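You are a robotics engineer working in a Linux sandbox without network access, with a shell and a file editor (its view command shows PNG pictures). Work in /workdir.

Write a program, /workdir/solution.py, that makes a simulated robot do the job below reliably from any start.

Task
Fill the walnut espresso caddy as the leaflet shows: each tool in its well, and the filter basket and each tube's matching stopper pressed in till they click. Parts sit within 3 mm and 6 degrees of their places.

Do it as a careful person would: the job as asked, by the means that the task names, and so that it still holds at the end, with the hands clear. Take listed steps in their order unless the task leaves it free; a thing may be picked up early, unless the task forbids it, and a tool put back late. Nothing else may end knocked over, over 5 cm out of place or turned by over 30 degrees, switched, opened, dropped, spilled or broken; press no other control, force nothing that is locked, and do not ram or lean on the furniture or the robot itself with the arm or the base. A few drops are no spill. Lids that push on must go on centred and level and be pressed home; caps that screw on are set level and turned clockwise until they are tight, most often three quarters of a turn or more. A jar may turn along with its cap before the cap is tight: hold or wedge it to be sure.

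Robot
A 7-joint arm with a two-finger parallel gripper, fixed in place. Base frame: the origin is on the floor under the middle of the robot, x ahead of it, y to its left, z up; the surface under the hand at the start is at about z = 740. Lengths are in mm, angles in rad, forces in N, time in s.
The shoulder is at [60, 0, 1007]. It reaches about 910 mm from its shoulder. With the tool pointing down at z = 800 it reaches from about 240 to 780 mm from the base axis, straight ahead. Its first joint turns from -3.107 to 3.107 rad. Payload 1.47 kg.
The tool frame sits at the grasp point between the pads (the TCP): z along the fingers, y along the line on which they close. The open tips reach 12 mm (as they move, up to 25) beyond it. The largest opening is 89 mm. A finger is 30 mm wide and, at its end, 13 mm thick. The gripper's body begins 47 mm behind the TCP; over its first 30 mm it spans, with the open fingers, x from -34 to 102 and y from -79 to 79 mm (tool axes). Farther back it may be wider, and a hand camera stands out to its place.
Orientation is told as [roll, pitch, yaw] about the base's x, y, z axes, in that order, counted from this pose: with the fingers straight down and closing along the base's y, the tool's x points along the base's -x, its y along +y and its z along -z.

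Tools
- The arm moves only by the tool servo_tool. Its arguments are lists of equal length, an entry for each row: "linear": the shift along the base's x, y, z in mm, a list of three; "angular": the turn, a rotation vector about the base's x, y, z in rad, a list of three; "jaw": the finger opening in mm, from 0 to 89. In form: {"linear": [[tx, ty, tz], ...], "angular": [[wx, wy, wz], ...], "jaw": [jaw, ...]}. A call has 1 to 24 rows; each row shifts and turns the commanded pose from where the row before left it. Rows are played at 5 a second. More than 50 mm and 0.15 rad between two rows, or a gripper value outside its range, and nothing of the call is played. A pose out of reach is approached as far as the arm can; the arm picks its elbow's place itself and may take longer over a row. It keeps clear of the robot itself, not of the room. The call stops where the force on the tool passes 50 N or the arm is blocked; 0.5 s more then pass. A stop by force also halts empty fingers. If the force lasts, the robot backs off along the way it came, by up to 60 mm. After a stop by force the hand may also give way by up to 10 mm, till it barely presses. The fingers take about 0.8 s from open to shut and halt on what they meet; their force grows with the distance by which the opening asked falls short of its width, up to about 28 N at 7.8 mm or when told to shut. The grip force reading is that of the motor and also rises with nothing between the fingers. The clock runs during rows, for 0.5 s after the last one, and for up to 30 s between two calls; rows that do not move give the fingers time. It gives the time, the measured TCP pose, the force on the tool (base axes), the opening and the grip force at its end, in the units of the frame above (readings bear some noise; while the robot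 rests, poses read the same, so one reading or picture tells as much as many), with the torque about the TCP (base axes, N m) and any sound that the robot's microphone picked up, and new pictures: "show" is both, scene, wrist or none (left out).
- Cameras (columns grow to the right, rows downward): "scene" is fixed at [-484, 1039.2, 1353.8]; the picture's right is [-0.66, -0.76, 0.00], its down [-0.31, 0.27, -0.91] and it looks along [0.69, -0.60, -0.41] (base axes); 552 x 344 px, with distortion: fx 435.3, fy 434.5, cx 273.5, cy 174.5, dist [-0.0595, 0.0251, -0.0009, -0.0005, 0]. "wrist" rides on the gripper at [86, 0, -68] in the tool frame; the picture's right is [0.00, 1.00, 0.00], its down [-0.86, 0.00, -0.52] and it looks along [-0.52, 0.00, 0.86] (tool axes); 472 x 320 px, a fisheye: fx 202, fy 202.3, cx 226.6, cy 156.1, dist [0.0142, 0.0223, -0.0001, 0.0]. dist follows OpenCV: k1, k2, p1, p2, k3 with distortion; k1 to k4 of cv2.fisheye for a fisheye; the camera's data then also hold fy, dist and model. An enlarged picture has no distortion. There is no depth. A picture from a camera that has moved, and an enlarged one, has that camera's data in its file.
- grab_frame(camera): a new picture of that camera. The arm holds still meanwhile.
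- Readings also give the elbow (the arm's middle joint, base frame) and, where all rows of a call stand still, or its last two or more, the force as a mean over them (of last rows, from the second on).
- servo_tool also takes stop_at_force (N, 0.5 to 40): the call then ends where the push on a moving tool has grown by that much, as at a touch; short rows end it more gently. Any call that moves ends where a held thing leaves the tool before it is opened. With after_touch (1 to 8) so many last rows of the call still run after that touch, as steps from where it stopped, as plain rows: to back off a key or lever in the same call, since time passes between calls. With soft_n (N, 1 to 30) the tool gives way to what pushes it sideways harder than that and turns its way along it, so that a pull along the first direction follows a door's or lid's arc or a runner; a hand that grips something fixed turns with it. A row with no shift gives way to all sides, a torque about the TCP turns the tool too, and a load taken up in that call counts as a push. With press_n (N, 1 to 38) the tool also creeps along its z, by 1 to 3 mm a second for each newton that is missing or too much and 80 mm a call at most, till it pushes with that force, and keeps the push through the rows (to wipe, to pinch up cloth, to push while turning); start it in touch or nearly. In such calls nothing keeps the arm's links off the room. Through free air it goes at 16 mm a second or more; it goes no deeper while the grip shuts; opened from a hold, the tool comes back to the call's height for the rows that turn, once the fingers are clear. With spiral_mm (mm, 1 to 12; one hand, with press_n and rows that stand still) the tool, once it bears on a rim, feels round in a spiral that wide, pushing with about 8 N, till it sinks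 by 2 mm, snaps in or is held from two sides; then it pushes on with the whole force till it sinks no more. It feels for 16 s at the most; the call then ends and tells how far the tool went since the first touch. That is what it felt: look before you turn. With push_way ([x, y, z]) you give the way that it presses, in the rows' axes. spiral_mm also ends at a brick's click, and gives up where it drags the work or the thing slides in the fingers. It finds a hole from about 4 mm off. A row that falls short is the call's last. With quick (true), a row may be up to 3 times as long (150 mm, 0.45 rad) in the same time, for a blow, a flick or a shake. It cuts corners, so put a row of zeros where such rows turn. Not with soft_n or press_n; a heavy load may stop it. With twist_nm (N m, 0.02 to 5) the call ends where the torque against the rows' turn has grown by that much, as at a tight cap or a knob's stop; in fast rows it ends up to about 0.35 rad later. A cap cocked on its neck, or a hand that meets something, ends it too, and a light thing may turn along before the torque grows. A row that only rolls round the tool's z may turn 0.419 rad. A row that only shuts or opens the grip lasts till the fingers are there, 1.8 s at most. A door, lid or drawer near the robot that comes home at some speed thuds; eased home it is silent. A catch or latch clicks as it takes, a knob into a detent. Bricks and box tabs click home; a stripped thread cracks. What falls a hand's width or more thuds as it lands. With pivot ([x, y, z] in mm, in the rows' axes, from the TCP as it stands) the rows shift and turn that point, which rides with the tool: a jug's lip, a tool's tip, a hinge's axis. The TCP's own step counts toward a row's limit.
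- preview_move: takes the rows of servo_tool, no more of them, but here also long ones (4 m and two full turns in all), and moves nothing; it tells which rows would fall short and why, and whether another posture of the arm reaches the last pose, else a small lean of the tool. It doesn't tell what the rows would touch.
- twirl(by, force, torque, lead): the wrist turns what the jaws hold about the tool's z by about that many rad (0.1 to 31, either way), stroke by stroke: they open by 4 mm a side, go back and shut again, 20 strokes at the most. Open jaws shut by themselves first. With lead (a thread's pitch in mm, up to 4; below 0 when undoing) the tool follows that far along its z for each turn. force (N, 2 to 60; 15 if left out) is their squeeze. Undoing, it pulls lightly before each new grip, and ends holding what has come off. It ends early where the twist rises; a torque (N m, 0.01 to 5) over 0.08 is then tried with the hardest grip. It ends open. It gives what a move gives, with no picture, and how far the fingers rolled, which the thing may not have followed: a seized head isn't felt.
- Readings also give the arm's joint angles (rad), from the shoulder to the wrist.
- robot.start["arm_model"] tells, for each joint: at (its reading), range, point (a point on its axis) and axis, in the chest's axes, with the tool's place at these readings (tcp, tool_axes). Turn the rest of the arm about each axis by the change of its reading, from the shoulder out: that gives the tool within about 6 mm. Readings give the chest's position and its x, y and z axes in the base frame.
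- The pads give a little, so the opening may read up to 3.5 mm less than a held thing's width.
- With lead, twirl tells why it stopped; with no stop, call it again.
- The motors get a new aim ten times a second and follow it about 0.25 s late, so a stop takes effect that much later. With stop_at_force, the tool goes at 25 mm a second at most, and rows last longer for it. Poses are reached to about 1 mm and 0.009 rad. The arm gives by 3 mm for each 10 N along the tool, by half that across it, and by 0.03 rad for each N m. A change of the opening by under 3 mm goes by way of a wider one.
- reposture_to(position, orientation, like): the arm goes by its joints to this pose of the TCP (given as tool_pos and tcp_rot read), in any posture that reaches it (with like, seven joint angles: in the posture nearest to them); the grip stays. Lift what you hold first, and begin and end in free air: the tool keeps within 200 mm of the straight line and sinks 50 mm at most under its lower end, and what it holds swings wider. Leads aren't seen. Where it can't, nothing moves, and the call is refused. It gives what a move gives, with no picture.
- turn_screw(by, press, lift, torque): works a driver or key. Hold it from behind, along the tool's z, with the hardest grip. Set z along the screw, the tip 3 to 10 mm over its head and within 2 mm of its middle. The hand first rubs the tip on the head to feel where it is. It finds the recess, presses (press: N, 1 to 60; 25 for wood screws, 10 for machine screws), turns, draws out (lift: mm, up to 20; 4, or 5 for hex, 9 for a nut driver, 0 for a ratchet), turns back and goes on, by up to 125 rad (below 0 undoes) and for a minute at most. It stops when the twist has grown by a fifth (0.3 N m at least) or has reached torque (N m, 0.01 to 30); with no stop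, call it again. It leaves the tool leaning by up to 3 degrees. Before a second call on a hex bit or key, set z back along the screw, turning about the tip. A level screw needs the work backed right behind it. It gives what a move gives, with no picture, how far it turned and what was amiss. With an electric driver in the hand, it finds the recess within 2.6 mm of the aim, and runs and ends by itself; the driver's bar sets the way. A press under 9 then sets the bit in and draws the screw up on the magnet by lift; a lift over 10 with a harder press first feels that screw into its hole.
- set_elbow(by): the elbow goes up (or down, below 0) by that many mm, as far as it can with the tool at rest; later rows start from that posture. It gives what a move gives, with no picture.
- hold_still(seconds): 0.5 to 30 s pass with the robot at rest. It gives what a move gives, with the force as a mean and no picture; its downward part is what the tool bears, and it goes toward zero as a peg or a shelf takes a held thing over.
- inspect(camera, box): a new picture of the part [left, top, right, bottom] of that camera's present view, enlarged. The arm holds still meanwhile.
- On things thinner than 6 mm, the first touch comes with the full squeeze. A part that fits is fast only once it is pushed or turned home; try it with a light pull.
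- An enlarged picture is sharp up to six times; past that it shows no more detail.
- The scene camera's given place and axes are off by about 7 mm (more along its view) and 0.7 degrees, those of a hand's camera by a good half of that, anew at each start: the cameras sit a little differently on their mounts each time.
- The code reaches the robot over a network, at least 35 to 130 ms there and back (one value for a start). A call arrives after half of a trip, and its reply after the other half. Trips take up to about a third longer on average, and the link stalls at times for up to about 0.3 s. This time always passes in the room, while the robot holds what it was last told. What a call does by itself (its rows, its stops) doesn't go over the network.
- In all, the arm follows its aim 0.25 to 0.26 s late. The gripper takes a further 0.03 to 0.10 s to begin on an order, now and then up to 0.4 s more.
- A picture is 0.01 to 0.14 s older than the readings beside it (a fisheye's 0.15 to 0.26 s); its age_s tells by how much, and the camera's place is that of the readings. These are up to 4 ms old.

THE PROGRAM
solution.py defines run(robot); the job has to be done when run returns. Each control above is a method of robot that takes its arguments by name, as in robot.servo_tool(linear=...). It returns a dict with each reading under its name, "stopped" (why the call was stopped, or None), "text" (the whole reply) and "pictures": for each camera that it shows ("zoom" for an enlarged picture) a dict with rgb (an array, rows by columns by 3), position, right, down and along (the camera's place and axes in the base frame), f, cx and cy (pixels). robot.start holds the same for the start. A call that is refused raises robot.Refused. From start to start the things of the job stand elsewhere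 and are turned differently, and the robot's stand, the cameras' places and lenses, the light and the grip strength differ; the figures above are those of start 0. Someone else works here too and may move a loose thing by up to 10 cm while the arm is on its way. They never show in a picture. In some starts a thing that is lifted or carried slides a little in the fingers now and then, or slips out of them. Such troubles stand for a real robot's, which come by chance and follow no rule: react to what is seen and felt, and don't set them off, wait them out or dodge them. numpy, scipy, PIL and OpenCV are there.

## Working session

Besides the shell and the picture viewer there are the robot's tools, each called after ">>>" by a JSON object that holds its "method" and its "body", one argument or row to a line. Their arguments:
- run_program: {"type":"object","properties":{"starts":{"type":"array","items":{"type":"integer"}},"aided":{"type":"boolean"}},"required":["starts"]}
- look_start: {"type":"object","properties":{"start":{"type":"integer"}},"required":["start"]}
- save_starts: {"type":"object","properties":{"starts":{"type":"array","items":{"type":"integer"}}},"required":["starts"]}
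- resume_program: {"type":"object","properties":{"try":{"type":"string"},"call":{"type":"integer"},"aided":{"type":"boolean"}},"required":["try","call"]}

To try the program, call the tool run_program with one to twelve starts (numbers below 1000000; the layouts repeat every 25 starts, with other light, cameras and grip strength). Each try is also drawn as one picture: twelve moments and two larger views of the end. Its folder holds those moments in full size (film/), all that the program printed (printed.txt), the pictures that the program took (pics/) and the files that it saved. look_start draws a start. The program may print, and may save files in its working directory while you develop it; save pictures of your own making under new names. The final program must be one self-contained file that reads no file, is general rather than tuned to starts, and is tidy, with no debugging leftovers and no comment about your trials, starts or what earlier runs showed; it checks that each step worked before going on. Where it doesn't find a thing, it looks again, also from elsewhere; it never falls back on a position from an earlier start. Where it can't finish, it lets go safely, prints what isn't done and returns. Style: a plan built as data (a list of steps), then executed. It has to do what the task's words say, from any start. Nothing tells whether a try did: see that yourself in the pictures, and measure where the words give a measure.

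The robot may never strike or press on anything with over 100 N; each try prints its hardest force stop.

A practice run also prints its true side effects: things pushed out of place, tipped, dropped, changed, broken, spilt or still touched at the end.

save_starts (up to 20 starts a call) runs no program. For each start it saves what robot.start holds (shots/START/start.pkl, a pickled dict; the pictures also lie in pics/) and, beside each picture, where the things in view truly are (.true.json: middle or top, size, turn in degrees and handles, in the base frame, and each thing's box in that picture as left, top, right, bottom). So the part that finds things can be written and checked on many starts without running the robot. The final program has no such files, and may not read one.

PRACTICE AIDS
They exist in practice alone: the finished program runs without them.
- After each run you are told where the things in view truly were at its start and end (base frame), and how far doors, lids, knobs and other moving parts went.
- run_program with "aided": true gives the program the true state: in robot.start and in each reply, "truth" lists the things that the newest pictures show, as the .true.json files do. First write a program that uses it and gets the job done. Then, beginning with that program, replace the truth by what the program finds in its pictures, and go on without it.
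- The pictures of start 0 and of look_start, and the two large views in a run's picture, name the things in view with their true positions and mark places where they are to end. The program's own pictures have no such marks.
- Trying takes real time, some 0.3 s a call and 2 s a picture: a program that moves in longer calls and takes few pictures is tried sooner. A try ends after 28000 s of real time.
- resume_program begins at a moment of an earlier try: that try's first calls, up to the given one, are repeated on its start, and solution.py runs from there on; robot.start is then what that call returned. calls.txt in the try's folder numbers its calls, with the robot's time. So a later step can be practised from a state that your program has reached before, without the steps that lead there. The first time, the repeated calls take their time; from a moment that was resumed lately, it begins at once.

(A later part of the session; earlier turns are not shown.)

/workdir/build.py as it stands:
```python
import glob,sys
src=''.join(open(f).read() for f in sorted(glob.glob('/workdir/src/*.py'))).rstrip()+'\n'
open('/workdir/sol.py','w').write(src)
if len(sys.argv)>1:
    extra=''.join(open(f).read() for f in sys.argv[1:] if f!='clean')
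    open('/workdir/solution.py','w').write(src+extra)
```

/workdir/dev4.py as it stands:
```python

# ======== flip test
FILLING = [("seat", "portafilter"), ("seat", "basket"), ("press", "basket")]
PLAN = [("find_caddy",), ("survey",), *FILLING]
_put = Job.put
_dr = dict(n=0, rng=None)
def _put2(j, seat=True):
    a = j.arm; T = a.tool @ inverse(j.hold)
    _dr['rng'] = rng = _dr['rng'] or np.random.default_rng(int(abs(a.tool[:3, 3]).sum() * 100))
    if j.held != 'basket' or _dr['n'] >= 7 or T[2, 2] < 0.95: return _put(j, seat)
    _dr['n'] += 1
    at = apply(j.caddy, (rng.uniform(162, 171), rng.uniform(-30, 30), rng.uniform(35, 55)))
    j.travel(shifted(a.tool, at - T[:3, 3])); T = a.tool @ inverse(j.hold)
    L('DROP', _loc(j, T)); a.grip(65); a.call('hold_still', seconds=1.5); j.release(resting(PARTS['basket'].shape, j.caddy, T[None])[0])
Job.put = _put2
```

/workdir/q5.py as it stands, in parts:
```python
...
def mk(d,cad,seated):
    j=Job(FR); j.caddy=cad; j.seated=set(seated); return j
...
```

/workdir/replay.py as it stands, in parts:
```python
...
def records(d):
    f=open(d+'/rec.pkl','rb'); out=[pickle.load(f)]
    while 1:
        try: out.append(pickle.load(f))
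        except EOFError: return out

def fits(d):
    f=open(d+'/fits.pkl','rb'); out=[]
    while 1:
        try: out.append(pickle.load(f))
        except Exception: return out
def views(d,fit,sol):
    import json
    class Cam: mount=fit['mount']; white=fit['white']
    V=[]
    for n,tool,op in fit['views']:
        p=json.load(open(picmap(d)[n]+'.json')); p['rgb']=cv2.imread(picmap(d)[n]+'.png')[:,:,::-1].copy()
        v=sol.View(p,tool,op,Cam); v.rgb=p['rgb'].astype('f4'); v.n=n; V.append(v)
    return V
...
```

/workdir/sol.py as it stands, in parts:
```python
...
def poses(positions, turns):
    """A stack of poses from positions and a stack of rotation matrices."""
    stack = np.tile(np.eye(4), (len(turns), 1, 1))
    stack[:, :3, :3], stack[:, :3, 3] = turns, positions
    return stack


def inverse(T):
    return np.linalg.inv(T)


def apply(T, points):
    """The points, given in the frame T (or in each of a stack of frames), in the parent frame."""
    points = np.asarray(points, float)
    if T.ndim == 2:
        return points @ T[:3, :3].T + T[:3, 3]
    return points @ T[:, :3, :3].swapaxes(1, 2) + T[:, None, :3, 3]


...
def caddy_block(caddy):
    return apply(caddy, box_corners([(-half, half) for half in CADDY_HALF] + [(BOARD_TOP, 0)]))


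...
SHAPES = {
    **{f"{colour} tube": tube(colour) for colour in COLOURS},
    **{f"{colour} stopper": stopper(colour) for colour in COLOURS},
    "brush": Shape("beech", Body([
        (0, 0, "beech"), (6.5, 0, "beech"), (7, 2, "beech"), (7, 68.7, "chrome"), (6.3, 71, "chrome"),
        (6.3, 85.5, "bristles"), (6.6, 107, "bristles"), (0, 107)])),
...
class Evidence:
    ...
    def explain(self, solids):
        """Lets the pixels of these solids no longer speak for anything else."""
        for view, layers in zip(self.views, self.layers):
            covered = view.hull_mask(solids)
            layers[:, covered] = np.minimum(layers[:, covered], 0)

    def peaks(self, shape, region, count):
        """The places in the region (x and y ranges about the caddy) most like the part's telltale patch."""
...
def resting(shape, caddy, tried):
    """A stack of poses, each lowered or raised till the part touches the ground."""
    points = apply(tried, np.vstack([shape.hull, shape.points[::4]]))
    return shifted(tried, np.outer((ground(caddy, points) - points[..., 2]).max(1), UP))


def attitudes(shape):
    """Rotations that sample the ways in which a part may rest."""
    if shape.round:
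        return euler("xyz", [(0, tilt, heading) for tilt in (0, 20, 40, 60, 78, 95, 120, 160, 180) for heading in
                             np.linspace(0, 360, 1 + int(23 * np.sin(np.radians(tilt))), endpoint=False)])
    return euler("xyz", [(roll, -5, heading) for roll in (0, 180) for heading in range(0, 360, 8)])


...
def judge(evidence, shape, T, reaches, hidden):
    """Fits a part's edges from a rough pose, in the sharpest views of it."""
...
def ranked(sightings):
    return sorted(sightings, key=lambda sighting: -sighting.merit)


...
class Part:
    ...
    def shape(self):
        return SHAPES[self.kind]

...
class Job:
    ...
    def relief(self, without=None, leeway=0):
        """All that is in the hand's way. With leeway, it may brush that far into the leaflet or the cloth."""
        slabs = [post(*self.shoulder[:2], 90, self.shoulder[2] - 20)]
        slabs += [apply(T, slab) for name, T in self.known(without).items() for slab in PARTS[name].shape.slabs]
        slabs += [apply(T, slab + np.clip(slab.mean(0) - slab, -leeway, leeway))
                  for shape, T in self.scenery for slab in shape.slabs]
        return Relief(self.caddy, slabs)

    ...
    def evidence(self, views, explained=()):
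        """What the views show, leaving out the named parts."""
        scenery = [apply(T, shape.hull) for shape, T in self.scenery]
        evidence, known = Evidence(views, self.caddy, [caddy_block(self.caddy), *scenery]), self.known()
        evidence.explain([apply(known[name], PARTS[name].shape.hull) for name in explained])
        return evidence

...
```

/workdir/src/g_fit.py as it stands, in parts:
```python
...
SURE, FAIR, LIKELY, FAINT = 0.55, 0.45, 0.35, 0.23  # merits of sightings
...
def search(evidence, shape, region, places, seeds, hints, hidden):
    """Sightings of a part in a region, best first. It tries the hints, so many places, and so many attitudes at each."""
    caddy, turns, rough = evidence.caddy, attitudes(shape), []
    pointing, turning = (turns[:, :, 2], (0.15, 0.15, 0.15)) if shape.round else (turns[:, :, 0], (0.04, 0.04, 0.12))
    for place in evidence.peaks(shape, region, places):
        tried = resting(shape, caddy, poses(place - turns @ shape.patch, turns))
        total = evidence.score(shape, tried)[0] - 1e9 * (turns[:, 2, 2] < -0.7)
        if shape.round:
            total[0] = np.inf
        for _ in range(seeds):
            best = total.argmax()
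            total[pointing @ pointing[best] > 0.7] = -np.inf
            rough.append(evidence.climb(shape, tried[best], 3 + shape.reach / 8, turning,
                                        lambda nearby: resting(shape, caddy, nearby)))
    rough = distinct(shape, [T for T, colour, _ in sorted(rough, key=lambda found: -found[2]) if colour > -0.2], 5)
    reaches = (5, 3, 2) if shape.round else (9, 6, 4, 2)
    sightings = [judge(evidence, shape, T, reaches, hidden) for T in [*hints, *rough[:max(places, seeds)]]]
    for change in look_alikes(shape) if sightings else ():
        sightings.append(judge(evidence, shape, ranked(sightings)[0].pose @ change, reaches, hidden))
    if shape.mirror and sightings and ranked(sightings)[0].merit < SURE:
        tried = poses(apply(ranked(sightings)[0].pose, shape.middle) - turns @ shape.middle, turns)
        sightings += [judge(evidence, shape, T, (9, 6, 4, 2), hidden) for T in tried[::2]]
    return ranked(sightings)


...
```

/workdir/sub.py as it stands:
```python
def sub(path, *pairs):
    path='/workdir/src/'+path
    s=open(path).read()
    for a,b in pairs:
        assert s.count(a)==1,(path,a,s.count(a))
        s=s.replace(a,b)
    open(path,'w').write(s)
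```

```bash
cd /workdir; cat > r11.py <<'E'
from q5 import *
import sys
name='basket'; shape=SHAPES[name]; turns=attitudes(shape)
for d,c in (('runs/027_start1339',120),('runs/027_start1346',129),('runs/027_start1346',166),('runs/027_start1339',157)):
  R=records(d)
  f=[f for f in fits(d) if f['kind']=='seek' and f['name']==name and f['views'][-1][0]==c][0]
  V=views(d,f,sol); j=mk(d,f['extra'],['portafilter']); ev=j.evidence(V,['portafilter'] if len(V)>2 else ()); hid=j.relief(name).hides
  m=np.array([x for x in R[c][2]['truth'] if 'filter basket' in x['name']][0]['centre']); ml=apply(inverse(j.caddy),m)
  region=((ml[0]-45,ml[0]+15),(ml[1]-30,ml[1]+30)) if len(V)==2 else ((-560, 480), (-150, 400))
  print(d,c,'true',ml,'peaks',[apply(inverse(j.caddy),p) for p in ev.peaks(shape,region,2 if len(V)==2 else 6)])
  if c==157: continue
  m0=apply(f['T'],shape.middle)
  for label,reaches,rest,spread in (('plain',(9,6,4,2),0,0),('rest',(9,6,4,2),1,0),('long',(16,10,6,4,2),0,0),('longrest',(16,10,6,4,2),1,0),('rand',(9,6,4,2),1,12),('randlong',(14,9,6,4,2),1,10)):
    rng=np.random.default_rng(0); t=time.time()
    tried=poses(m0+rng.normal(size=(len(turns),3))*spread-turns@shape.middle,turns)
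    if rest: tried=resting(shape,j.caddy,tried)
    r=ranked([judge(ev,shape,T,reaches,hid) for T in tried])
    ok=[np.linalg.norm(apply(x.pose,shape.middle)-m)<3 and x.edges>0.5 for x in r]
    print('  ',label,sum(ok),'of',len(r),'best %.2f'%r[0].merit,ok[0],'best wrong %.2f'%max(x.merit for x,o in zip(r,ok) if not o),'%.0fs'%(time.time()-t))
E
python3 r11.py
```

```text
runs/027_start1339 120 true [190.   22.3  -1.4] peaks [array([190. ,  22.3,  -0.6])]
   plain 0 of 119 best 0.45 False best wrong 0.45 18s
   rest 0 of 119 best 0.41 False best wrong 0.41 22s
   long 3 of 119 best 0.63 True best wrong 0.46 27s
   longrest 3 of 119 best 0.63 True best wrong 0.46 25s
   rand 3 of 119 best 0.63 True best wrong 0.54 19s
   randlong 3 of 119 best 0.63 True best wrong 0.54 25s
runs/027_start1346 129 true [189.5   3.3  -0.5] peaks [array([194.5,  -1.7,   9.4])]
   plain 0 of 119 best 0.40 False best wrong 0.40 19s
   rest 0 of 119 best 0.40 False best wrong 0.40 19s
   long 0 of 119 best 0.41 False best wrong 0.41 28s
   longrest 0 of 119 best 0.38 False best wrong 0.38 23s
   rand 2 of 119 best 0.61 True best wrong 0.30 19s
   randlong 2 of 119 best 0.62 True best wrong 0.37 28s
runs/027_start1346 166 true [189.5   3.3  -0.5] peaks [array([185. ,   5. ,  19.4]), array([-260. ,  -55. ,  -30.6]), array([-335. ,   35. ,  -10.6]), array([-215. ,  355. ,   49.4]), array([-310. ,  335. ,   49.4]), array([ -10. , -135. ,   19.4])]
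   plain 0 of 119 best 0.38 False best wrong 0.38 37s
   rest 0 of 119 best 0.36 False best wrong 0.36 37s
   long 0 of 119 best 0.47 False best wrong 0.47 50s
   longrest 0 of 119 best 0.46 False best wrong 0.46 50s
   rand 0 of 119 best 0.44 False best wrong 0.44 34s
   randlong 0 of 119 best 0.43 False best wrong 0.43 44s
runs/027_start1339 157 true [190.   22.3  -1.4] peaks [array([190. ,  25. ,   9.4]), array([-195. ,  205. ,  -30.6]), array([-200. ,  335. ,    9.4]), array([-250. ,  370. ,    9.4]), array([-150. ,  375. ,    9.4]), array([-330. ,  100. ,   -0.6])]
```

```bash
cd /workdir; cat > r12.py <<'E'
from q5 import *
import sys
name='basket'; shape=SHAPES[name]; turns=attitudes(shape)
def case(d,c,m=None):
  R=records(d)
  f=[f for f in fits(d) if f['kind']=='seek' and f['name']==name and f['views'][-1][0]==c][0]
  V=views(d,f,sol); j=mk(d,f['extra'],['portafilter']); ev=j.evidence(V,['portafilter'] if len(V)>2 else ()); hid=j.relief(name).hides
  if len(V)>2: ev.explain([caddy_block(j.caddy)])
  m=np.array([x for x in R[c][2]['truth'] if 'filter basket' in x['name']][0]['centre']) if m is None else apply(j.caddy,m); ml=apply(inverse(j.caddy),m)
  region=((ml[0]-45,ml[0]+15),(ml[1]-30,ml[1]+30)) if len(V)==2 else ((ml[0]-100, ml[0]+100), (ml[1]-100, ml[1]+100))
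  p=ev.peaks(shape,region,1)[0]
  print(d,c,'true',ml,'peak',apply(inverse(j.caddy),p))
  for label,reaches,rest in (('plain',(9,6,4,2),0),('rest',(9,6,4,2),1),('longrest',(13,9,6,4,2),1)):
    t=time.time()
    tried=poses(p-turns@shape.middle,turns)[::2]
    if rest: tried=resting(shape,j.caddy,tried)
    r=ranked([judge(ev,shape,T,reaches,hid) for T in tried])
    ok=[np.linalg.norm(apply(x.pose,shape.middle)-m)<4 and x.edges>0.5 for x in r]
    print('  ',label,sum(ok),'of',len(r),'best %.2f'%r[0].merit,ok[0],'best wrong %.2f'%max(x.merit for x,o in zip(r,ok) if not o),'%.0fs'%(time.time()-t),flush=True)
if sys.argv[1]=='a':
  for d,c in (('runs/027_start1339',120),('runs/027_start1346',129),('runs/027_start1346',166),('runs/027_start1339',157)): case(d,c)
else:
  case('runs/027_start1342',129); case('runs/024_start261',62,(183.8,-19.2,-3.9)); case('runs/023_start290',62,(176.8,-41.6,-1.8)); case('runs/024_start261',55,(183.8,-19.2,-3.9)); case('runs/023_start290',55,(176.8,-41.6,-1.8))
E
python3 r12.py a > a.txt & python3 r12.py b > b.txt; wait; cat a.txt b.txt
```

```text
runs/027_start1339 120 true [190.   22.3  -1.4] peak [190.   22.3  -0.6]
   plain 3 of 60 best 0.63 True best wrong 0.39 12s
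   rest 3 of 60 best 0.63 True best wrong 0.39 12s
   longrest 4 of 60 best 0.63 True best wrong 0.39 17s
runs/027_start1346 129 true [189.5   3.3  -0.5] peak [194.5  -1.7   9.4]
   plain 3 of 60 best 0.62 True best wrong 0.41 12s
   rest 3 of 60 best 0.61 True best wrong 0.44 12s
   longrest 5 of 60 best 0.62 True best wrong 0.41 14s
runs/027_start1346 166 true [189.5   3.3  -0.5] peak [184.5   3.3  19.4]
   plain 0 of 60 best 0.45 False best wrong 0.45 17s
   rest 0 of 60 best 0.43 False best wrong 0.43 17s
   longrest 0 of 60 best 0.43 False best wrong 0.43 21s
runs/027_start1339 157 true [190.   22.3  -1.4] peak [185.   22.3   9.4]
   plain 0 of 60 best 0.46 False best wrong 0.46 19s
   rest 0 of 60 best 0.47 False best wrong 0.47 19s
   longrest 0 of 60 best 0.47 False best wrong 0.47 25s
runs/027_start1342 129 true [178.8 -58.2  -1. ] peak [188.8 -73.2 -20.6]
   plain 0 of 60 best 0.17 False best wrong 0.17 5s
   rest 0 of 60 best 0.50 False best wrong 0.50 11s
   longrest 1 of 60 best 0.68 True best wrong 0.52 15s
runs/024_start261 62 true [183.8 -19.2  -3.9] peak [183.8 -24.2 -30.6]
   plain 0 of 60 best 0.37 False best wrong 0.37 11s
   rest 3 of 60 best 0.71 True best wrong 0.36 13s
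   longrest 5 of 60 best 0.71 True best wrong 0.39 15s
runs/023_start290 62 true [176.8 -41.6  -1.8] peak [181.8 -46.6 -10.6]
   plain 3 of 60 best 0.75 True best wrong 0.46 10s
   rest 4 of 60 best 0.75 True best wrong 0.48 11s
   longrest 5 of 60 best 0.75 True best wrong 0.48 14s
runs/024_start261 55 true [183.8 -19.2  -3.9] peak [193.8 -14.2 -30.6]
   plain 0 of 60 best 0.33 False best wrong 0.33 13s
   rest 2 of 60 best 0.62 True best wrong 0.50 17s
   longrest 4 of 60 best 0.62 True best wrong 0.48 19s
runs/023_start290 55 true [176.8 -41.6  -1.8] peak [181.8 -41.6 -20.6]
   plain 1 of 60 best 0.56 True best wrong 0.46 12s
   rest 3 of 60 best 0.57 True best wrong 0.50 13s
   longrest 4 of 60 best 0.57 True best wrong 0.50 17s
```

```bash
cd /workdir; python3 - <<'E'
from sub import sub
sub('g_fit.py',("""    for place in evidence.peaks(shape, region, places):
""","""    peaks = evidence.peaks(shape, region, places)
    for place in peaks:
"""),("""    if shape.mirror and sightings and ranked(sightings)[0].merit < SURE:
        tried = poses(apply(ranked(sightings)[0].pose, shape.middle) - turns @ shape.middle, turns)
        sightings += [judge(evidence, shape, T, (9, 6, 4, 2), hidden) for T in tried[::2]]
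""","""    if shape.mirror and peaks and all(sighting.merit < SURE + 0.1 for sighting in sightings):
        tried = resting(shape, caddy, poses(peaks[0] - turns @ shape.middle, turns))
        sightings += [judge(evidence, shape, T, (13, 9, 6, 4, 2), hidden) for T in tried[::2]]
"""))
E
python3 build.py dev.py dev4.py
```

```text
(no output)
```

>>> {"method": "run_program", "body": {
  "starts": [1339,1346,1342,1344],
  "aided": true
}}

```text
start 1339: the program ran to its end; ended at 339 s after 162 calls; force stops 0; side effects: none; picture: runs/028_start1339/film.png
truly, at the start (base frame, mm): yellow bean tube middle [615.0, -256.0, 782.0], turned 116.0 degrees; red bean tube middle [590.0, -26.0, 794.0], turned -22.0 degrees; teal bean tube middle [650.0, -182.0, 753.0], turned 91.0 degrees; basket brush middle [538.0, -195.0, 806.0], turned -90.0 degrees; black dosing cup middle [470.0, 192.0, 781.0], turned 52.0 degrees; shot glass middle [276.0, 237.0, 780.0], turned 91.0 degrees; shot glass middle [366.0, -479.0, 780.0], turned 115.0 degrees; coffee tamper middle [578.0, 51.0, 789.0], turned 177.0 degrees; copper coffee leveller middle [361.0, 212.0, 769.0], turned -157.0 degrees; portafilter middle [512.0, -467.0, 766.0], turned -4.0 degrees; yellow tube stopper middle [586.0, 156.0, 762.0], turned -60.0 degrees; red tube stopper middle [389.0, 283.0, 750.0], turned 110.0 degrees; teal tube stopper middle [532.0, 277.0, 750.0], turned -103.0 degrees; filter basket middle [306.0, -356.0, 765.0], turned 34.0 degrees; walnut espresso caddy middle [371.0, -140.0, 774.0], turned -90.0 degrees
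truly, at the end (base frame, mm): yellow bean tube middle [615.0, -256.0, 782.0], turned 116.0 degrees; red bean tube middle [590.0, -26.0, 794.0], turned -22.0 degrees; teal bean tube middle [650.0, -182.0, 753.0], turned 91.0 degrees; basket brush middle [538.0, -195.0, 806.0], turned -90.0 degrees; black dosing cup middle [470.0, 192.0, 781.0], turned 52.0 degrees; shot glass middle [276.0, 237.0, 780.0], turned 91.0 degrees; shot glass middle [366.0, -479.0, 780.0], turned 115.0 degrees; coffee tamper middle [578.0, 51.0, 789.0], turned 177.0 degrees; copper coffee leveller middle [361.0, 212.0, 769.0], turned -157.0 degrees; portafilter middle [336.0, -205.0, 789.0], turned -90.0 degrees; yellow tube stopper middle [586.0, 156.0, 762.0], turned -60.0 degrees; red tube stopper middle [389.0, 283.0, 750.0], turned 110.0 degrees; teal tube stopper middle [532.0, 277.0, 750.0], turned -103.0 degrees; filter basket middle [336.0, -258.0, 792.0], turned -96.0 degrees; walnut espresso caddy middle [371.0, -140.0, 774.0], turned -90.0 degrees; espresso caddy board middle [433.0, -140.0, 756.0], turned -90.0 degrees
The caddy is filled.

start 1346: the program ran to its end; ended at 366 s after 170 calls; force stops 0; side effects: none; picture: runs/028_start1346/film.png
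truly, at the start (base frame, mm): yellow bean tube middle [436.0, 436.0, 794.0], turned 146.0 degrees; red bean tube middle [641.0, 268.0, 794.0], turned 128.0 degrees; teal bean tube middle [325.0, 508.0, 794.0], turned -131.0 degrees; basket brush middle [554.0, 349.0, 806.0], turned -45.0 degrees; black dosing cup middle [185.0, 529.0, 781.0], turned 138.0 degrees; shot glass middle [472.0, 598.0, 761.0], turned 140.0 degrees; shot glass middle [643.0, 373.0, 768.0], turned -171.0 degrees; coffee tamper middle [174.0, 416.0, 789.0], turned 21.0 degrees; copper coffee leveller middle [102.0, 554.0, 757.0], turned -57.0 degrees; portafilter middle [701.0, 114.0, 766.0], turned 170.0 degrees; yellow tube stopper middle [187.0, 311.0, 750.0], turned 34.0 degrees; red tube stopper middle [260.0, 413.0, 762.0], turned -151.0 degrees; teal tube stopper middle [480.0, 366.0, 762.0], turned 164.0 degrees; filter basket middle [575.0, 52.0, 765.0], turned -75.0 degrees; walnut espresso caddy middle [397.0, 270.0, 774.0], turned -45.0 degrees; espresso caddy board middle [440.0, 313.0, 756.0], turned -45.0 degrees
truly, at the end (base frame, mm): yellow bean tube middle [436.0, 436.0, 794.0], turned 146.0 degrees; red bean tube middle [641.0, 268.0, 794.0], turned 128.0 degrees; teal bean tube middle [325.0, 508.0, 794.0], turned -131.0 degrees; basket brush middle [554.0, 349.0, 806.0], turned -45.0 degrees; black dosing cup middle [185.0, 529.0, 781.0], turned 138.0 degrees; shot glass middle [472.0, 598.0, 761.0], turned 140.0 degrees; shot glass middle [643.0, 373.0, 768.0], turned -171.0 degrees; coffee tamper middle [174.0, 416.0, 789.0], turned 21.0 degrees; copper coffee leveller middle [102.0, 554.0, 757.0], turned -57.0 degrees; portafilter middle [418.0, 199.0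, 789.0], turned -44.0 degrees; yellow tube stopper middle [187.0, 311.0, 750.0], turned 34.0 degrees; red tube stopper middle [260.0, 413.0, 762.0], turned -151.0 degrees; teal tube stopper middle [480.0, 366.0, 762.0], turned 164.0 degrees; filter basket middle [456.0, 162.0, 792.0], turned 172.0 degrees; walnut espresso caddy middle [397.0, 270.0, 774.0], turned -45.0 degrees; espresso caddy board middle [440.0, 313.0, 756.0], turned -45.0 degrees
The caddy is filled.

start 1342: the program ran to its end; ended at 482 s after 250 calls; force stops 0; side effects: none; picture: runs/028_start1342/film.png
truly, at the start (base frame, mm): yellow bean tube middle [499.0, 431.0, 782.0], turned 165.0 degrees; red bean tube middle [460.0, 285.0, 794.0], turned -81.0 degrees; teal bean tube middle [579.0, 22.0, 794.0], turned 28.0 degrees; basket brush middle [589.0, 243.0, 806.0], turned -45.0 degrees; black dosing cup middle [251.0, 418.0, 781.0], turned 57.0 degrees; shot glass middle [127.0, 434.0, 773.0], turned 92.0 degrees; shot glass middle [725.0, 148.0, 780.0], turned 140.0 degrees; coffee tamper middle [392.0, 607.0, 760.0], turned 172.0 degrees; copper coffee leveller middle [173.0, 313.0, 769.0], turned -161.0 degrees; portafilter middle [634.0, -104.0, 766.0], turned -168.0 degrees; yellow tube stopper middle [349.0, 393.0, 762.0], turned -82.0 degrees; red tube stopper middle [303.0, 483.0, 762.0], turned -89.0 degrees; teal tube stopper middle [251.0, 507.0, 762.0], turned 137.0 degrees; filter basket middle [621.0, 191.0, 765.0], turned 27.0 degrees; walnut espresso caddy middle [432.0, 164.0, 774.0], turned -45.0 degrees; espresso caddy board middle [476.0, 207.0, 756.0], turned -45.0 degrees
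truly, at the end (base frame, mm): yellow bean tube middle [499.0, 431.0, 782.0], turned 165.0 degrees; red bean tube middle [460.0, 285.0, 794.0], turned -81.0 degrees; teal bean tube middle [632.0, 6.0, 765.0], turned 73.0 degrees; basket brush middle [589.0, 243.0, 806.0], turned -45.0 degrees; black dosing cup middle [251.0, 418.0, 781.0], turned 57.0 degrees; shot glass middle [127.0, 434.0, 773.0], turned 92.0 degrees; shot glass middle [726.0, 148.0, 780.0], turned 140.0 degrees; coffee tamper middle [392.0, 607.0, 760.0], turned 172.0 degrees; copper coffee leveller middle [173.0, 313.0, 769.0], turned -161.0 degrees; portafilter middle [454.0, 93.0, 789.0], turned -45.0 degrees; yellow tube stopper middle [349.0, 393.0, 762.0], turned -82.0 degrees; red tube stopper middle [303.0, 483.0, 762.0], turned -89.0 degrees; teal tube stopper middle [251.0, 507.0, 762.0], turned 137.0 degrees; filter basket middle [491.0, 55.0, 792.0], turned 60.0 degrees; walnut espresso caddy middle [432.0, 164.0, 774.0], turned -45.0 degrees; espresso caddy board middle [476.0, 207.0, 756.0], turned -45.0 degrees
The caddy is filled.

start 1344: the program ran to its end; ended at 379 s after 185 calls; force stops 0; side effects: none; picture: runs/028_start1344/film.png
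truly, at the start (base frame, mm): yellow bean tube middle [533.0, 358.0, 794.0], turned 15.0 degrees; red bean tube middle [683.0, 435.0, 752.0], turned -45.0 degrees; teal bean tube middle [749.0, 185.0, 794.0], turned 28.0 degrees; basket brush middle [624.0, 349.0, 806.0], turned -45.0 degrees; black dosing cup middle [268.0, 590.0, 781.0], turned 95.0 degrees; shot glass middle [257.0, 405.0, 780.0], turned -152.0 degrees; shot glass middle [711.0, 315.0, 780.0], turned 67.0 degrees; coffee tamper middle [335.0, 515.0, 789.0], turned 91.0 degrees; copper coffee leveller middle [146.0, 524.0, 763.0], turned 20.0 degrees; portafilter middle [695.0, 7.0, 766.0], turned 72.0 degrees; yellow tube stopper middle [479.0, 560.0, 762.0], turned -140.0 degrees; red tube stopper middle [361.0, 656.0, 762.0], turned -121.0 degrees; teal tube stopper middle [542.0, 499.0, 762.0], turned -164.0 degrees; filter basket middle [578.0, 64.0, 765.0], turned 28.0 degrees; walnut espresso caddy middle [468.0, 270.0, 774.0], turned -45.0 degrees; espresso caddy board middle [511.0, 313.0, 756.0], turned -45.0 degrees
truly, at the end (base frame, mm): yellow bean tube middle [533.0, 358.0, 794.0], turned 15.0 degrees; teal bean tube middle [749.0, 185.0, 794.0], turned 28.0 degrees; basket brush middle [624.0, 349.0, 806.0], turned -45.0 degrees; black dosing cup middle [268.0, 590.0, 781.0], turned 95.0 degrees; shot glass middle [711.0, 315.0, 780.0], turned 67.0 degrees; coffee tamper middle [335.0, 515.0, 789.0], turned 91.0 degrees; copper coffee leveller middle [146.0, 524.0, 763.0], turned 20.0 degrees; portafilter middle [488.0, 200.0, 789.0], turned -46.0 degrees; yellow tube stopper middle [479.0, 560.0, 762.0], turned -140.0 degrees; red tube stopper middle [361.0, 656.0,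 762.0], turned -121.0 degrees; teal tube stopper middle [542.0, 499.0, 762.0], turned -164.0 degrees; filter basket middle [525.0, 162.0, 792.0], turned -84.0 degrees; walnut espresso caddy middle [468.0, 270.0, 774.0], turned -45.0 degrees; espresso caddy board middle [511.0, 313.0, 756.0], turned -45.0 degrees; cream t-shirt middle [899.0, 363.0, 776.0]
portafilter: there is no place to take it to
The caddy is filled.
```

```bash
cd /workdir; for s in 1339 1346 1342 1344; do echo == $s; cut -c1-170 runs/028_start$s/trace.txt | grep -v "^ *fit\|survey seek" | tail -n +18 | head -60; done
```

```text
== 1339
  62  118  259   seek portafilter 2 [330.3 195.9 -27.8] t5.9 c0.53 e0.55 | next 69 c0.45 e0.41
  62  118  262   plan b0 tilt 6 tight 0.4 [-68.   -0.   38.5]
  67  134  275   recheck portafilter 1 c0.49 e0.54 [ 0.8 -0.1  0.7] t2.0
  72  145  287    held c e0.48 dmid [-0.  0.  0.] drot [0. 0. 0.] w 22.9
  75  151  295    held c e0.50 dmid [-0.  0. -0.] drot [-0.  0.  0.] w 22.9
  75  151  295    caddy 1 [-0.1  0.3  0. ] yaw 0.00 sup 0.69 z 780.5
  77  158  304    insert True [-0.2 -0.3  0.1] tilt 0 F [ 0.2 -2.4 -1.5]
  78  159  306   release [118. -35. -10.] t0.0
  87  173  323    caddy 2 [-0.3 -0.2 -0. ] yaw -0.03 sup 0.67 z 780.5
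  87  173  324   recheck portafilter 2 c0.09 e0.54 [-0.5  0.3 -0.1] t1.6
  87  173  324 SEATED portafilter
  95  186  341   seek basket 2 [215.9 -65.1 -29.4] t0.5 c0.66 e0.64 | next 5 c0.54 e0.53
  95  186  344   plan b0 tilt 0 tight 0.2 [ 0.  0. 39.]
 100  198  356   recheck basket 1 c0.73 e0.58 [ 0.5 -1.   0.9] t0.5
 105  207  372    held c e0.62 dmid [-0. -0.  0.] drot [-0.  0. -0.] w 58.4
 108  211  380 DROP [164.8 -20.7  38.8] t0.3
 111  216  385   release [164.8 -20.7   0.1] t0.3
 120  227  428   seek basket 2 [165.6 -19.8  -6.7] t62.5 c0.00 e0.70 | next 40 c0.54 e0.25
 128  260  471   seek basket 2 [165.9 -19.6  -6.7] t62.7 c0.00 e0.65 | next 30 c0.50 e0.21
 128  260  472   plan b10 tilt 53 tight 0.9 [-2.8  0.  41.3]
 134  286  488   recheck basket 1 c0.00 e0.75 [-0.2 -0.2 -0.4] t0.4
 139  296  502    held c e0.67 dmid [ 0.  0. -0.] drot [-0. -0. -0.] w 58.3
 144  305  518    held c e0.46 dmid [-0.  0. -0.] drot [-0. -0. -0.] w 58.3
 144  305  518    caddy 1 [-0.1  0.2  0. ] yaw 0.00 sup 0.57 z 780.5
 147  314  535    insert True [ 0.1 -0.8 -2.2] tilt 10 F [-0.3  0.7  0.6]
 148  316  537   release [118. -35.  -3.] t0.0
 157  326  552    caddy 2 [ 0.4 -0.4 -0. ] yaw 0.01 sup 0.66 z 780.5
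 157  326  552   recheck basket 2 c0.19 e0.50 [-0.2  0.2  2.2] t1.0
 157  326  552 SEATED basket
 161  338  567    HEARD snap
 162  339  569 PRESSED basket
 162  339  569 END
== 1346
  62  120  256   seek brush 2 [ 54.9 167.3 -29.5] t0.3 c0.40 e0.67 | next 146 c-0.13 e0.69
  70  136  280   seek portafilter 2 [280.2  73.4 -28.2] t6.3 c0.79 e0.55 | next 69 c0.76 e0.36
  70  136  284   plan b15 tilt 9 tight 0.3 [-62.8  -0.   42.3]
  75  154  296   recheck portafilter 1 c0.87 e0.53 [ 0.1  0.6 -0.9] t0.7
  80  164  309    held c e0.43 dmid [-0. -0. -0.] drot [ 0.  0. -0.] w 23.0
  85  176  326    held c e0.39 dmid [-0. -0. -0.] drot [-0. -0.  0.] w 23.0
  85  176  326    caddy 1 [ 0.4  0.3 -0. ] yaw 0.00 sup 0.63 z 781.4
  87  184  335    insert True [-0.2 -0.2  0.3] tilt 15 F [ 0.1 -0.1 -1.9]
  88  185  337   release [118. -35. -10.] t0.0
  97  199  356    caddy 2 [-0.5 -0.3 -0. ] yaw -0.04 sup 0.68 z 781.4
  97  199  357   recheck portafilter 2 c0.01 e0.49 [-0.3  0.5 -0.5] t3.1
  97  199  357 SEATED portafilter
 105  212  378   seek basket 2 [280.3 -27.5 -29.9] t0.4 c0.66 e0.69 | next 5 c0.58 e0.45
 105  212  380   plan b0 tilt 0 tight 0.2 [ 0.  0. 39.]
 110  223  391   recheck basket 1 c0.78 e0.65 [ 0.1 -0.8  0.9] t0.1
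 115  233  405    held c e0.72 dmid [ 0. -0.  0.] drot [-0. -0. -0.] w 58.7
 116  236  411 DROP [164.8  10.   54.4] t0.1
 119  242  418   release [164.8  10.    0. ] t0.1
 128  257  455   seek basket 2 [168.1  11.1  -8.5] t56.8 c0.00 e0.63 | next 32 c0.51 e0.21
 136  281  492   seek basket 2 [168.2  11.2  -8.7] t57.0 c0.00 e0.63 | next 35 c0.32 e0.22
 136  281  493   plan b10 tilt 47 tight 0.2 [-2.8  0.  41.3]
 142  310  517   recheck basket 1 c0.00 e0.73 [ 0.7 -0.2 -0.3] t0.3
 147  321  532    held c e0.69 dmid [-0.  0.  0.] drot [ 0. -0.  0.] w 58.2
 152  330  549    held c e0.54 dmid [ 0. -0.  0.] drot [-0. -0. -0.] w 58.2
 152  330  549    caddy 1 [0.3 0.3 0. ] yaw 0.00 sup 0.61 z 781.4
 155  340  564    insert True [ 0.6 -0.1 -2.9] tilt 10 F [-0.7  0.3  1. ]
 156  341  566   release [118. -35.  -3.] t0.0
 165  352  583    caddy 2 [ 0.  -0.3 -0. ] yaw 0.06 sup 0.60 z 781.4
 165  352  583   recheck basket 2 c0.13 e0.57 [-0.3  0.1  1.7] t1.0
 165  352  583 SEATED basket
 169  364  600    HEARD snap
 170  366  601 PRESSED basket
 170  366  601 END
== 1342
  62  112  241   seek brush 2 [ 55.1 167.1 -29.3] t0.1 c0.30 e0.70 | next 110 c-0.45 e0.54
  70  130  266   seek portafilter 2 [301.6 -91.9 -28.7] t5.5 c0.71 e0.62 | next 70 c0.64 e0.37
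  70  130  269   plan b0 tilt 6 tight 0.4 [-68.   -0.   38.5]
  75  144  280   recheck portafilter 1 c0.80 e0.52 [0.  0.9 1.2] t6.7
  80  154  292    held c e0.57 dmid [-0. -0. -0.] drot [ 0. -0. -0.] w 22.9
  85  164  306    held c e0.51 dmid [-0. -0. -0.] drot [0. 0. 0.] w 22.9
  85  164  306    caddy 1 [-0.  0. -0.] yaw -0.00 sup 0.68 z 780.9
  87  172  315    insert True [-0.   0.3 -0.6] tilt 0 F [-0.2  0.8 -2.1]
  88  172  317   release [118. -35. -10.] t0.0
  97  185  334    caddy 2 [-0.1  0.1 -0. ] yaw -0.07 sup 0.76 z 780.9
  97  185  335   recheck portafilter 2 c0.05 e0.59 [ 0.3  0.5 -0.6] t1.0
  97  185  335 SEATED portafilter
 105  195  351   seek basket 2 [114.  152.7 -29.7] t0.3 c0.71 e0.65 | next 14 c0.60 e0.35
 105  195  353   plan b0 tilt 0 tight 0.4 [ 0.   0.  41.5]
 110  209  370   recheck basket 1 c0.88 e0.71 [-0.4  0.5  0.7] t0.2
 115  217  384    held c e0.74 dmid [-0.  0.  0.] drot [0. 0. 0.] w 58.9
 118  223  395 DROP [164.3 -13.6  51.2] t0.0
 121  228  401   release [164.3 -13.6  -0. ] t0.0
 130  240  437   seek basket 2 [168.  -40.9  -4. ] t82.2 c0.00 e0.67 | next 26 c0.00 e0.46
 138  266  460   seek basket 2 [168.  -40.7  -3.3] t82.2 c0.00 e0.67 | next 51 c0.61 e0.30
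 138  266  461   recheck teal tube 2 c-0.91 e0.11 [-1.2 -1.3  2.3] t2.5
 146  277  476   seek teal tube 2 [207.2  -0.2 -22.5] t9.3 c-0.95 e0.15 | next 8 c-0.96 e0.12
 146  277  478   seek teal tube 2 [215.   10.  -16.6] t90.0 c0.77 e0.78 | next 11 c0.19 e0.56
 154  288  492   seek teal tube 2 [215.1   9.8 -17.4] t89.9 c0.64 e0.87 | next 6 c0.31 e0.55
 154  288  495   plan b40 tilt 42 tight 0.5 [-5.8  0.  32.4]
 160  306  511   recheck basket 1 c0.00 e0.63 [ 2.6 -0.1 -0.8] t0.3
 165  316  526    held c e0.63 dmid [-0.  0. -0.] drot [ 0. -0.  0.] w 58.8
 170  328  546    held c e0.54 dmid [-0.  0.  0.] drot [ 0. -0.  0.] w 58.8
 173  334  555   release [311.  -31.  -29.6] t0.0
 183  347  575   seek basket 2 [312.2 -31.4 -29.5] t0.2 c0.58 e0.72 | next 5 c0.58 e0.45
 183  347  577   plan b0 tilt 0 tight 0.2 [ 0.  0. 39.]
 188  361  593   recheck basket 1 c0.79 e0.68 [ 0.  -0.1  0.3] t0.2
 193  370  604    held c e0.74 dmid [-0.  0. -0.] drot [0. 0. 0.] w 58.6
 196  375  610 DROP [163.8   5.5  40.5] t0.1
 199  379  613   release [163.8   5.5   0. ] t0.1
 208  389  642   seek basket 2 [165.4   5.8  -7.1] t64.6 c0.00 e0.70 | next 27 c0.00 e0.48
 216  412  667   seek basket 2 [165.4   5.6  -6.9] t64.5 c0.00 e0.71 | next 27 c0.00 e0.47
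 216  412  668   plan b10 tilt 55 tight 0.3 [-2.8  0.  41.3]
 222  427  683   recheck basket 1 c0.00 e0.75 [ 0.7 -0.1 -0.9] t0.1
 227  438  696    held c e0.75 dmid [-0.  0. -0.] drot [ 0. -0.  0.] w 59.0
 232  446  711    held c e0.60 dmid [ 0. -0.  0.] drot [0. 0. 0.] w 59.0
 232  446  711    caddy 1 [-0.3 -0.1  0. ] yaw 0.01 sup 0.62 z 780.9
 235  456  724    insert True [ 1.2 -0.1 -3.8] tilt 10 F [-1.3 -0.4  1.4]
 236  457  725   release [118. -35.  -3.] t0.0
 245  469  741    caddy 2 [ 0.4  0.1 -0. ] yaw -0.05 sup 0.74 z 780.9
 245  469  741   recheck basket 2 c0.14 e0.58 [-0.4 -0.4  1.8] t1.0
 245  469  741 SEATED basket
 249  481  758    HEARD snap
 250  482  760 PRESSED basket
 250  482  760 END
== 1344
  62  118  251   seek portafilter 2 [321.5  24.  -28.3] t6.1 c0.53 e0.61 | next 8 c0.57 e0.40
  62  118  254   plan b0 tilt 6 tight 0.4 [-68.   -0.   38.5]
  67  134  268   recheck portafilter 1 c0.46 e0.55 [-0.5 -0.3  0.9] t3.6
  72  144  280    held c e0.51 dmid [ 0.2 -0.  -2.3] drot [-0.  0.  0.] w 23.1
  72  144  283 TROUBLE there is no place to take it to
  72  144  285 TROUBLE there is no place to take it to
  76  160  300   release [321.6  23.9 -28.1] t6.1
  76  160  300 CLEARED portafilter
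  85  174  320   seek portafilter 2 [321.6  23.6 -27.7] t6.1 c0.53 e0.58 | next 68 c0.47 e0.41
  85  174  325   plan b0 tilt 6 tight 0.3 [-68.   -0.   40.5]
  90  190  338   recheck portafilter 1 c0.48 e0.54 [-0.  -0.4  0.6] t4.0
  95  200  351    held c e0.58 dmid [-0. -0.  0.] drot [0. 0. 0.] w 22.9
  99  208  366    held c e0.52 dmid [-0. -0. -0.] drot [-0.  0. -0.] w 22.9
  99  208  366    caddy 1 [-0.2  0.3 -0. ] yaw 0.00 sup 0.73 z 781.1
 101  216  379    insert True [0.2 0.4 0.1] tilt 0 F [-1.6 -0.4 -1.6]
 102  217  381   release [118. -35. -10.] t0.0
 111  231  402    caddy 2 [ 0.2 -0.5  0. ] yaw -0.03 sup 0.78 z 781.1
 111  231  403   recheck portafilter 2 c-0.04 e0.60 [-0.   0.4  0.5] t1.3
 111  231  403 SEATED portafilter
 119  244  426   seek basket 2 [223.1 -66.7 -28.9] t0.2 c0.67 e0.68 | next 6 c0.59 e0.48
 119  244  429   plan b0 tilt 0 tight 0.2 [ 0.  0. 39.]
 124  260  445   recheck basket 1 c0.25 e0.70 [-0.4 -0.6 -1.2] t0.3
 129  268  457    held c e0.69 dmid [-0.  0.  0.] drot [-0.  0. -0.] w 59.0
 131  272  459 DROP [167.4 -22.6  46.5] t0.1
 134  276  462   release [167.4 -22.6   0. ] t0.1
 143  285  490   seek basket 2 [166.5 -25.9  -7.8] t60.5 c0.00 e0.66 | next 27 c0.00 e0.49
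 151  309  512   seek basket 2 [166.4 -25.7  -7.7] t60.4 c0.00 e0.66 | next 27 c0.00 e0.49
 151  309  513   plan b10 tilt 50 tight 0.2 [-2.8  0.  41.3]
 156  322  527   recheck basket 1 c0.00 e0.74 [ 1.4 -0.6 -0.8] t0.3
 161  332  543    held c e0.67 dmid [0. 0. 0.] drot [ 0. -0. -0.] w 58.5
 166  342  559    held c e0.64 dmid [-0. -0.  0.] drot [-0.  0. -0.] w 58.5
 166  342  559    caddy 1 [-0.8  0.2  0. ] yaw -0.00 sup 0.76 z 781.1
 169  352  577    insert True [ 0.2 -0.  -2.8] tilt 10 F [-0.8 -0.4  1.6]
 170  353  579   release [118. -35.  -3.] t0.0
 179  364  595    caddy 2 [ 0.7 -0.1 -0. ] yaw 0.06 sup 0.73 z 781.1
 179  364  596   recheck basket 2 c0.12 e0.59 [0.4 0.2 2.2] t1.3
 179  364  596 SEATED basket
 183  376  609    HEARD snap
 184  377  611    STOP servo_tool stopped in row 5: the held thing left the tool; the commanded pose is now the measured one
 185  378  612 PRESSED basket
 185  378  612 END
```

```bash
cd /workdir; cat src/c_view.py src/d_caddy.py; python3 build.py clean; awk 'length>120{print FILENAME": "FNR": "length}' src/*.py; python3 -m pyflakes solution.py 2>&1 | head; cat build.py
```

```text
# ---------------------------------------------------------------------------------------------------- pictures

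class View:
    """An enlarged, undistorted picture of the hand camera, and the tool's pose and opening when it was taken."""

    def __init__(self, picture, tool, opening, camera):
        self.focal = picture["f"]
        self.centre = np.array([picture["cx"], picture["cy"]]) - 0.5
        self.size = np.array(picture["rgb"].shape[1::-1])
        self.tool, self.opening, self.camera = tool, opening, camera
        self.smooth = cv2.GaussianBlur(picture["rgb"].astype(np.float32), (0, 0), 0.9)
        self.free = self.free_of_hand()

    @property
    def pose(self):
        return self.tool @ self.camera.mount

    @property
    def eye(self):
        return self.pose[:3, 3]

    @property
    def matrix(self):
        lens = np.array([[self.focal, 0, self.centre[0], 0], [0, self.focal, self.centre[1], 0], [0, 0, 1, 0]])
        return lens @ inverse(self.pose)

    def project(self, points):
        matrix = self.matrix
        x, y, depth = matrix[:, :3] @ points.reshape(-1, 3).T + matrix[:, 3:]
        at = np.where(depth > 1, [x, y] / np.maximum(depth, 1), -1e4)
        return at.T.reshape(*points.shape[:-1], 2)

    def hull_mask(self, solids):
        """The pixels covered by convex solids, each given by its corner points."""
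        mask = np.zeros(self.size[::-1], np.uint8)
        for corners in solids:
            depth = (corners - self.eye) @ self.pose[:3, 2] - 15
            ahead, behind = corners[depth > 0], corners[depth <= 0]
            share = depth[depth > 0, None] / (depth[depth > 0, None] - depth[depth <= 0])
            cut = ahead[:, None] + share[..., None] * (behind - ahead[:, None])
            if len(ahead):
                hull = cv2.convexHull(self.project(np.vstack([ahead, *cut])).astype(np.float32))
                cv2.fillConvexPoly(mask, np.round(hull).astype(np.int32), 1)
        return mask > 0

    def mask(self, corners):
        """Marks the pixels of a convex solid, and a fringe round them, as of no use."""
        self.free &= cv2.dilate(np.uint8(self.hull_mask([corners])), np.ones((9, 9), np.uint8)) == 0

    def free_of_hand(self):
        boxes = finger_boxes(self.opening) + HAND_BOXES[:3]
        return ~self.hull_mask([apply(self.tool, box_corners(box, 1.2)) for box in boxes])

    def sample(self, image, points, outside=0):
        """The image's values where the points (rows by columns by 3) appear."""
        at = self.project(points).astype(np.float32)
        return cv2.remap(image, at[..., 0], at[..., 1], cv2.INTER_LINEAR, borderValue=(outside,) * 4)

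    def frames(self, points, margin):
        column, row = np.moveaxis(self.project(points), -1, 0)
        return (np.minimum(column, row) >= margin) & (column < self.size[0] - margin) & (row < self.size[1] - margin)

    def shows(self, points, margin=3):
        """Which points lie in the picture and clear of the fingers."""
        inside = self.frames(points, margin)
        column, row = np.moveaxis(self.project(points), -1, 0).astype(int) * inside
        return inside & self.free[row, column]

    def edge_profiles(self, points, tangents, reach):
        """Looks across outline points for edges: the normals, the offsets tried and the edge strength at each."""
        rays = points - self.eye
        pixel = np.median(np.linalg.norm(rays, axis=1)) / self.focal
        step = max(0.5 * pixel, reach / 20)
        count = int(np.ceil(reach / step)) + 3
        offsets = np.arange(-count, count + 1) * step
        normals = unit(np.cross(rays, tangents))
        across = points[:, None] + normals[:, None] * offsets[:, None]
        colour = sum(self.sample(self.smooth, across + k * step * tangents[:, None]) for k in (-4, -2, 0, 2, 4)) / 5
        change = colour[:, 4:] - colour[:, :-4]
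        mean = (colour[:, 4:] + colour[:, :-4]) / 2 + 12
        shade = (change * unit(mean)).sum(-1)
        hue = np.maximum((change ** 2).sum(-1) - shade ** 2, 0)
        strength = np.sqrt(shade ** 2 + 9 * hue) / np.linalg.norm(mean, axis=-1)
        return normals, offsets[2:-2], strength * self.shows(across[:, 2:-2], 6), pixel


def edge_peaks(offsets, strength, count=4):
    """The offsets and weights of the strongest edges in each profile."""
    left, middle, right = strength[:, :-2], strength[:, 1:-1], strength[:, 2:]
    peaks = np.where((middle > left) & (middle >= right) & (left > 0) & (right > 0), middle, 0)
    exact = offsets[1:-1] + (offsets[1] - offsets[0]) * (right - left) / (2 * np.maximum(2 * middle - left - right, 1e-9))
    best = np.argsort(-peaks, axis=1)[:, :count]
    peaks = np.take_along_axis(peaks, best, 1)
    weight = peaks ** 2 / (peaks ** 2 + 0.06 ** 2) * np.sqrt(peaks / (peaks[:, :1] + 1e-9))
    return np.where(peaks > 0, np.take_along_axis(exact, best, 1), 0), weight


def solve_edges(jacobian, offsets, weights, scale, blur, stiffness, strayed=0.0):
    """The step that brings most outline points onto an edge, and the share of each point that it explains.

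    Springs of the given stiffness pull back toward the start, from which the pose has already strayed by so much.
    """
    step = np.zeros(jacobian.shape[1])
    for spread in blur * np.array([2, 2, 1.5, 1.5, 1, 1, 1, 1]):
        sigma = np.maximum(spread, 0.6 * scale)[:, None]
        match = weights * np.exp(-0.5 * ((offsets - (jacobian @ step)[:, None]) / sigma) ** 2)
        share = match / (match.sum(1, keepdims=True) + 0.25) / sigma ** 2
        normal = jacobian.T @ (jacobian * share.sum(1)[:, None]) + np.diag(stiffness)
        step = np.linalg.solve(normal, jacobian.T @ (share * offsets).sum(1) - stiffness * strayed)
    return step, match.max(1)


class Camera:
    """The hand camera: its lens, and its mount, which is refined by calibration."""

    def __init__(self, picture):
        self.lens = picture
        lean = np.arctan2(0.52, 0.854)
        axes = [[0, 1, 0], [-np.cos(lean), 0, -np.sin(lean)], [-np.sin(lean), 0, np.cos(lean)]]
        self.mount = pose((86, 0, -68), np.transpose(axes))
        self.white = np.ones(3, np.float32)

    def box(self, tool, target, radius):
        """The box of the fisheye picture that holds a ball about the target."""
        local = apply(inverse(tool @ self.mount), target)
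        off_axis = np.arctan2(np.hypot(*local[:2]), local[2])
        bent = off_axis * (1 + sum(k * off_axis ** (2 * i + 2) for i, k in enumerate(self.lens["dist"][:4])))
        middle = unit(local[:2]) * bent * self.lens["f"] + (self.lens["cx"], self.lens["cy"])
        half = max(np.arctan2(radius, np.linalg.norm(local)) * self.lens["f"], 36)
        size = np.array(self.lens["rgb"].shape[1::-1])
        middle = np.clip(middle, 20, size - 20)
        return [int(v) for v in np.r_[np.maximum(middle - half, 0), np.minimum(middle + half, size)]]


# ---------------------------------------------------------------------------------------------------- finding the caddy

def plane_grid(frame, half_x, half_y, pitch):
    x, y = np.meshgrid(np.arange(-half_x, half_x + 1, pitch), np.arange(-half_y, half_y + 1, pitch))
    return apply(frame, np.stack([x, y, 0 * x], -1))


def detail(picture):
    """A picture's fine detail, mostly that of hue, on which shadows and glare have little effect."""
    picture = np.log(picture + 20)
    picture -= cv2.GaussianBlur(picture, (0, 0), 3)
    return np.tanh((picture - 0.8 * picture.mean(-1, keepdims=True)) / 0.05)


def draw_caddy(half, pitch):
    """A picture of the caddy's top face with some of the board round it."""
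    drawing = np.full((2 * half[1] + pitch, 2 * half[0] + pitch, 3), (175, 145, 100), np.float32)
    middle = half + pitch // 2
    cv2.rectangle(drawing, tuple(middle - CADDY_HALF), tuple(middle + CADDY_HALF), (90, 66, 58), -1)
    for x, y, r, _ in WELLS.values():
        cv2.circle(drawing, tuple(middle + (x, y)), round(r), (50, 35, 25) if r > 20 else (20, 20, 20), -1)
        if r > 20:
            cv2.circle(drawing, tuple(middle + (x, y)), round(r - 3), (105, 70, 45), -1)
    for place, colour in DOTS.items():
        cv2.circle(drawing, tuple(middle + place), DOT_RADIUS, colour, -1)
    return cv2.resize(drawing, None, fx=1 / pitch, fy=1 / pitch, interpolation=cv2.INTER_AREA)


def spot_caddy(view):
    """The caddy's rough pose in a wide view, by matching a drawing of its top face."""
    pitch, half, best = 4, np.add(CADDY_HALF, 12), (-np.inf, None)
    drawing = detail(draw_caddy(half, pitch))
    picture = np.where(view.free[..., None], view.smooth, np.float32(100))
    for yaw in np.arange(0, 2 * np.pi, np.radians(3)):
        grid = plane_grid(pose((*view.eye[:2], CADDY_HEIGHT), UP * yaw), 640, 640, pitch)
        match = cv2.matchTemplate(detail(view.sample(picture, grid, 100)), drawing, cv2.TM_CCORR)
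        _, quality, _, (column, row) = cv2.minMaxLoc(match)
        if quality > best[0]:
            best = (quality, pose(grid[row + half[1] // pitch, column + half[0] // pitch], UP * yaw))
    return best[1]


def fit_caddy(views, caddy, reaches, hidden, calibrate=False):
    """Fits the caddy's edges, and with calibrate also its height and the camera's mount.

    Gives the pose and the edges' support, which is None if too little of the caddy is in view.
    """
    outline, directions = caddy_outline()
    shift, turn = (0.01, 100) if len(views) > 1 else (80, 1e8)  # one view alone may only nudge it
    fixed = 1.0 if calibrate else 1e12
    stiffness = np.r_[shift, shift, fixed, turn, [0.1 * fixed] * 3, [1e4 * fixed] * 3]
    camera, before, support = views[0].camera, caddy, None
    for reach in reaches:
        rows = []
        for view in views:
            points, tangents = apply(caddy, outline), directions @ caddy[:3, :3].T
            keep = view.shows(points, 8) & ~hidden(view.eye, points)
            if keep.sum() < 40:
                continue
            points = points[keep]
            normals, offsets, strength, pixel = view.edge_profiles(points, tangents[keep], reach)
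            axes = view.pose[:3, :3]
            jacobian = np.c_[normals, np.cross(points - caddy[:3, 3], normals)[:, 2],
                             -normals @ axes, -np.cross(points - view.eye, normals) @ axes]
            rows.append((jacobian, *edge_peaks(offsets, strength), np.full(len(points), pixel)))
        if not rows:
            return before, None
        step, explained = solve_edges(*map(np.concatenate, zip(*rows)), reach / 5, stiffness)
        caddy = shifted(turned(caddy, UP * step[3], caddy[:3, 3]), step[:3])
        camera.mount = camera.mount @ pose(step[4:7], step[7:])
        support = float(explained.mean())
    return caddy, support


src/c_view.py: 91: 122
src/e_shape.py: 71: 121
src/e_shape.py: 132: 124
src/e_shape.py: 159: 126
src/g_fit.py: 81: 121
src/g_fit.py: 142: 126
src/h_arm.py: 128: 121
src/i_room.py: 1: 122
src/j_parts.py: 1: 121
src/j_parts.py: 37: 123
src/j_parts.py: 56: 121
src/j_parts.py: 87: 121
src/j_parts.py: 156: 121
src/k_job.py: 76: 122
src/k_job.py: 225: 122
src/k_job.py: 371: 126
python3.13: No module named pyflakes
import glob,sys
src=''.join(open(f).read() for f in sorted(glob.glob('/workdir/src/*.py'))).rstrip()+'\n'
open('/workdir/sol.py','w').write(src)
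if len(sys.argv)>1:
    extra=''.join(open(f).read() for f in sys.argv[1:] if f!='clean')
    open('/workdir/solution.py','w').write(src+extra)
```

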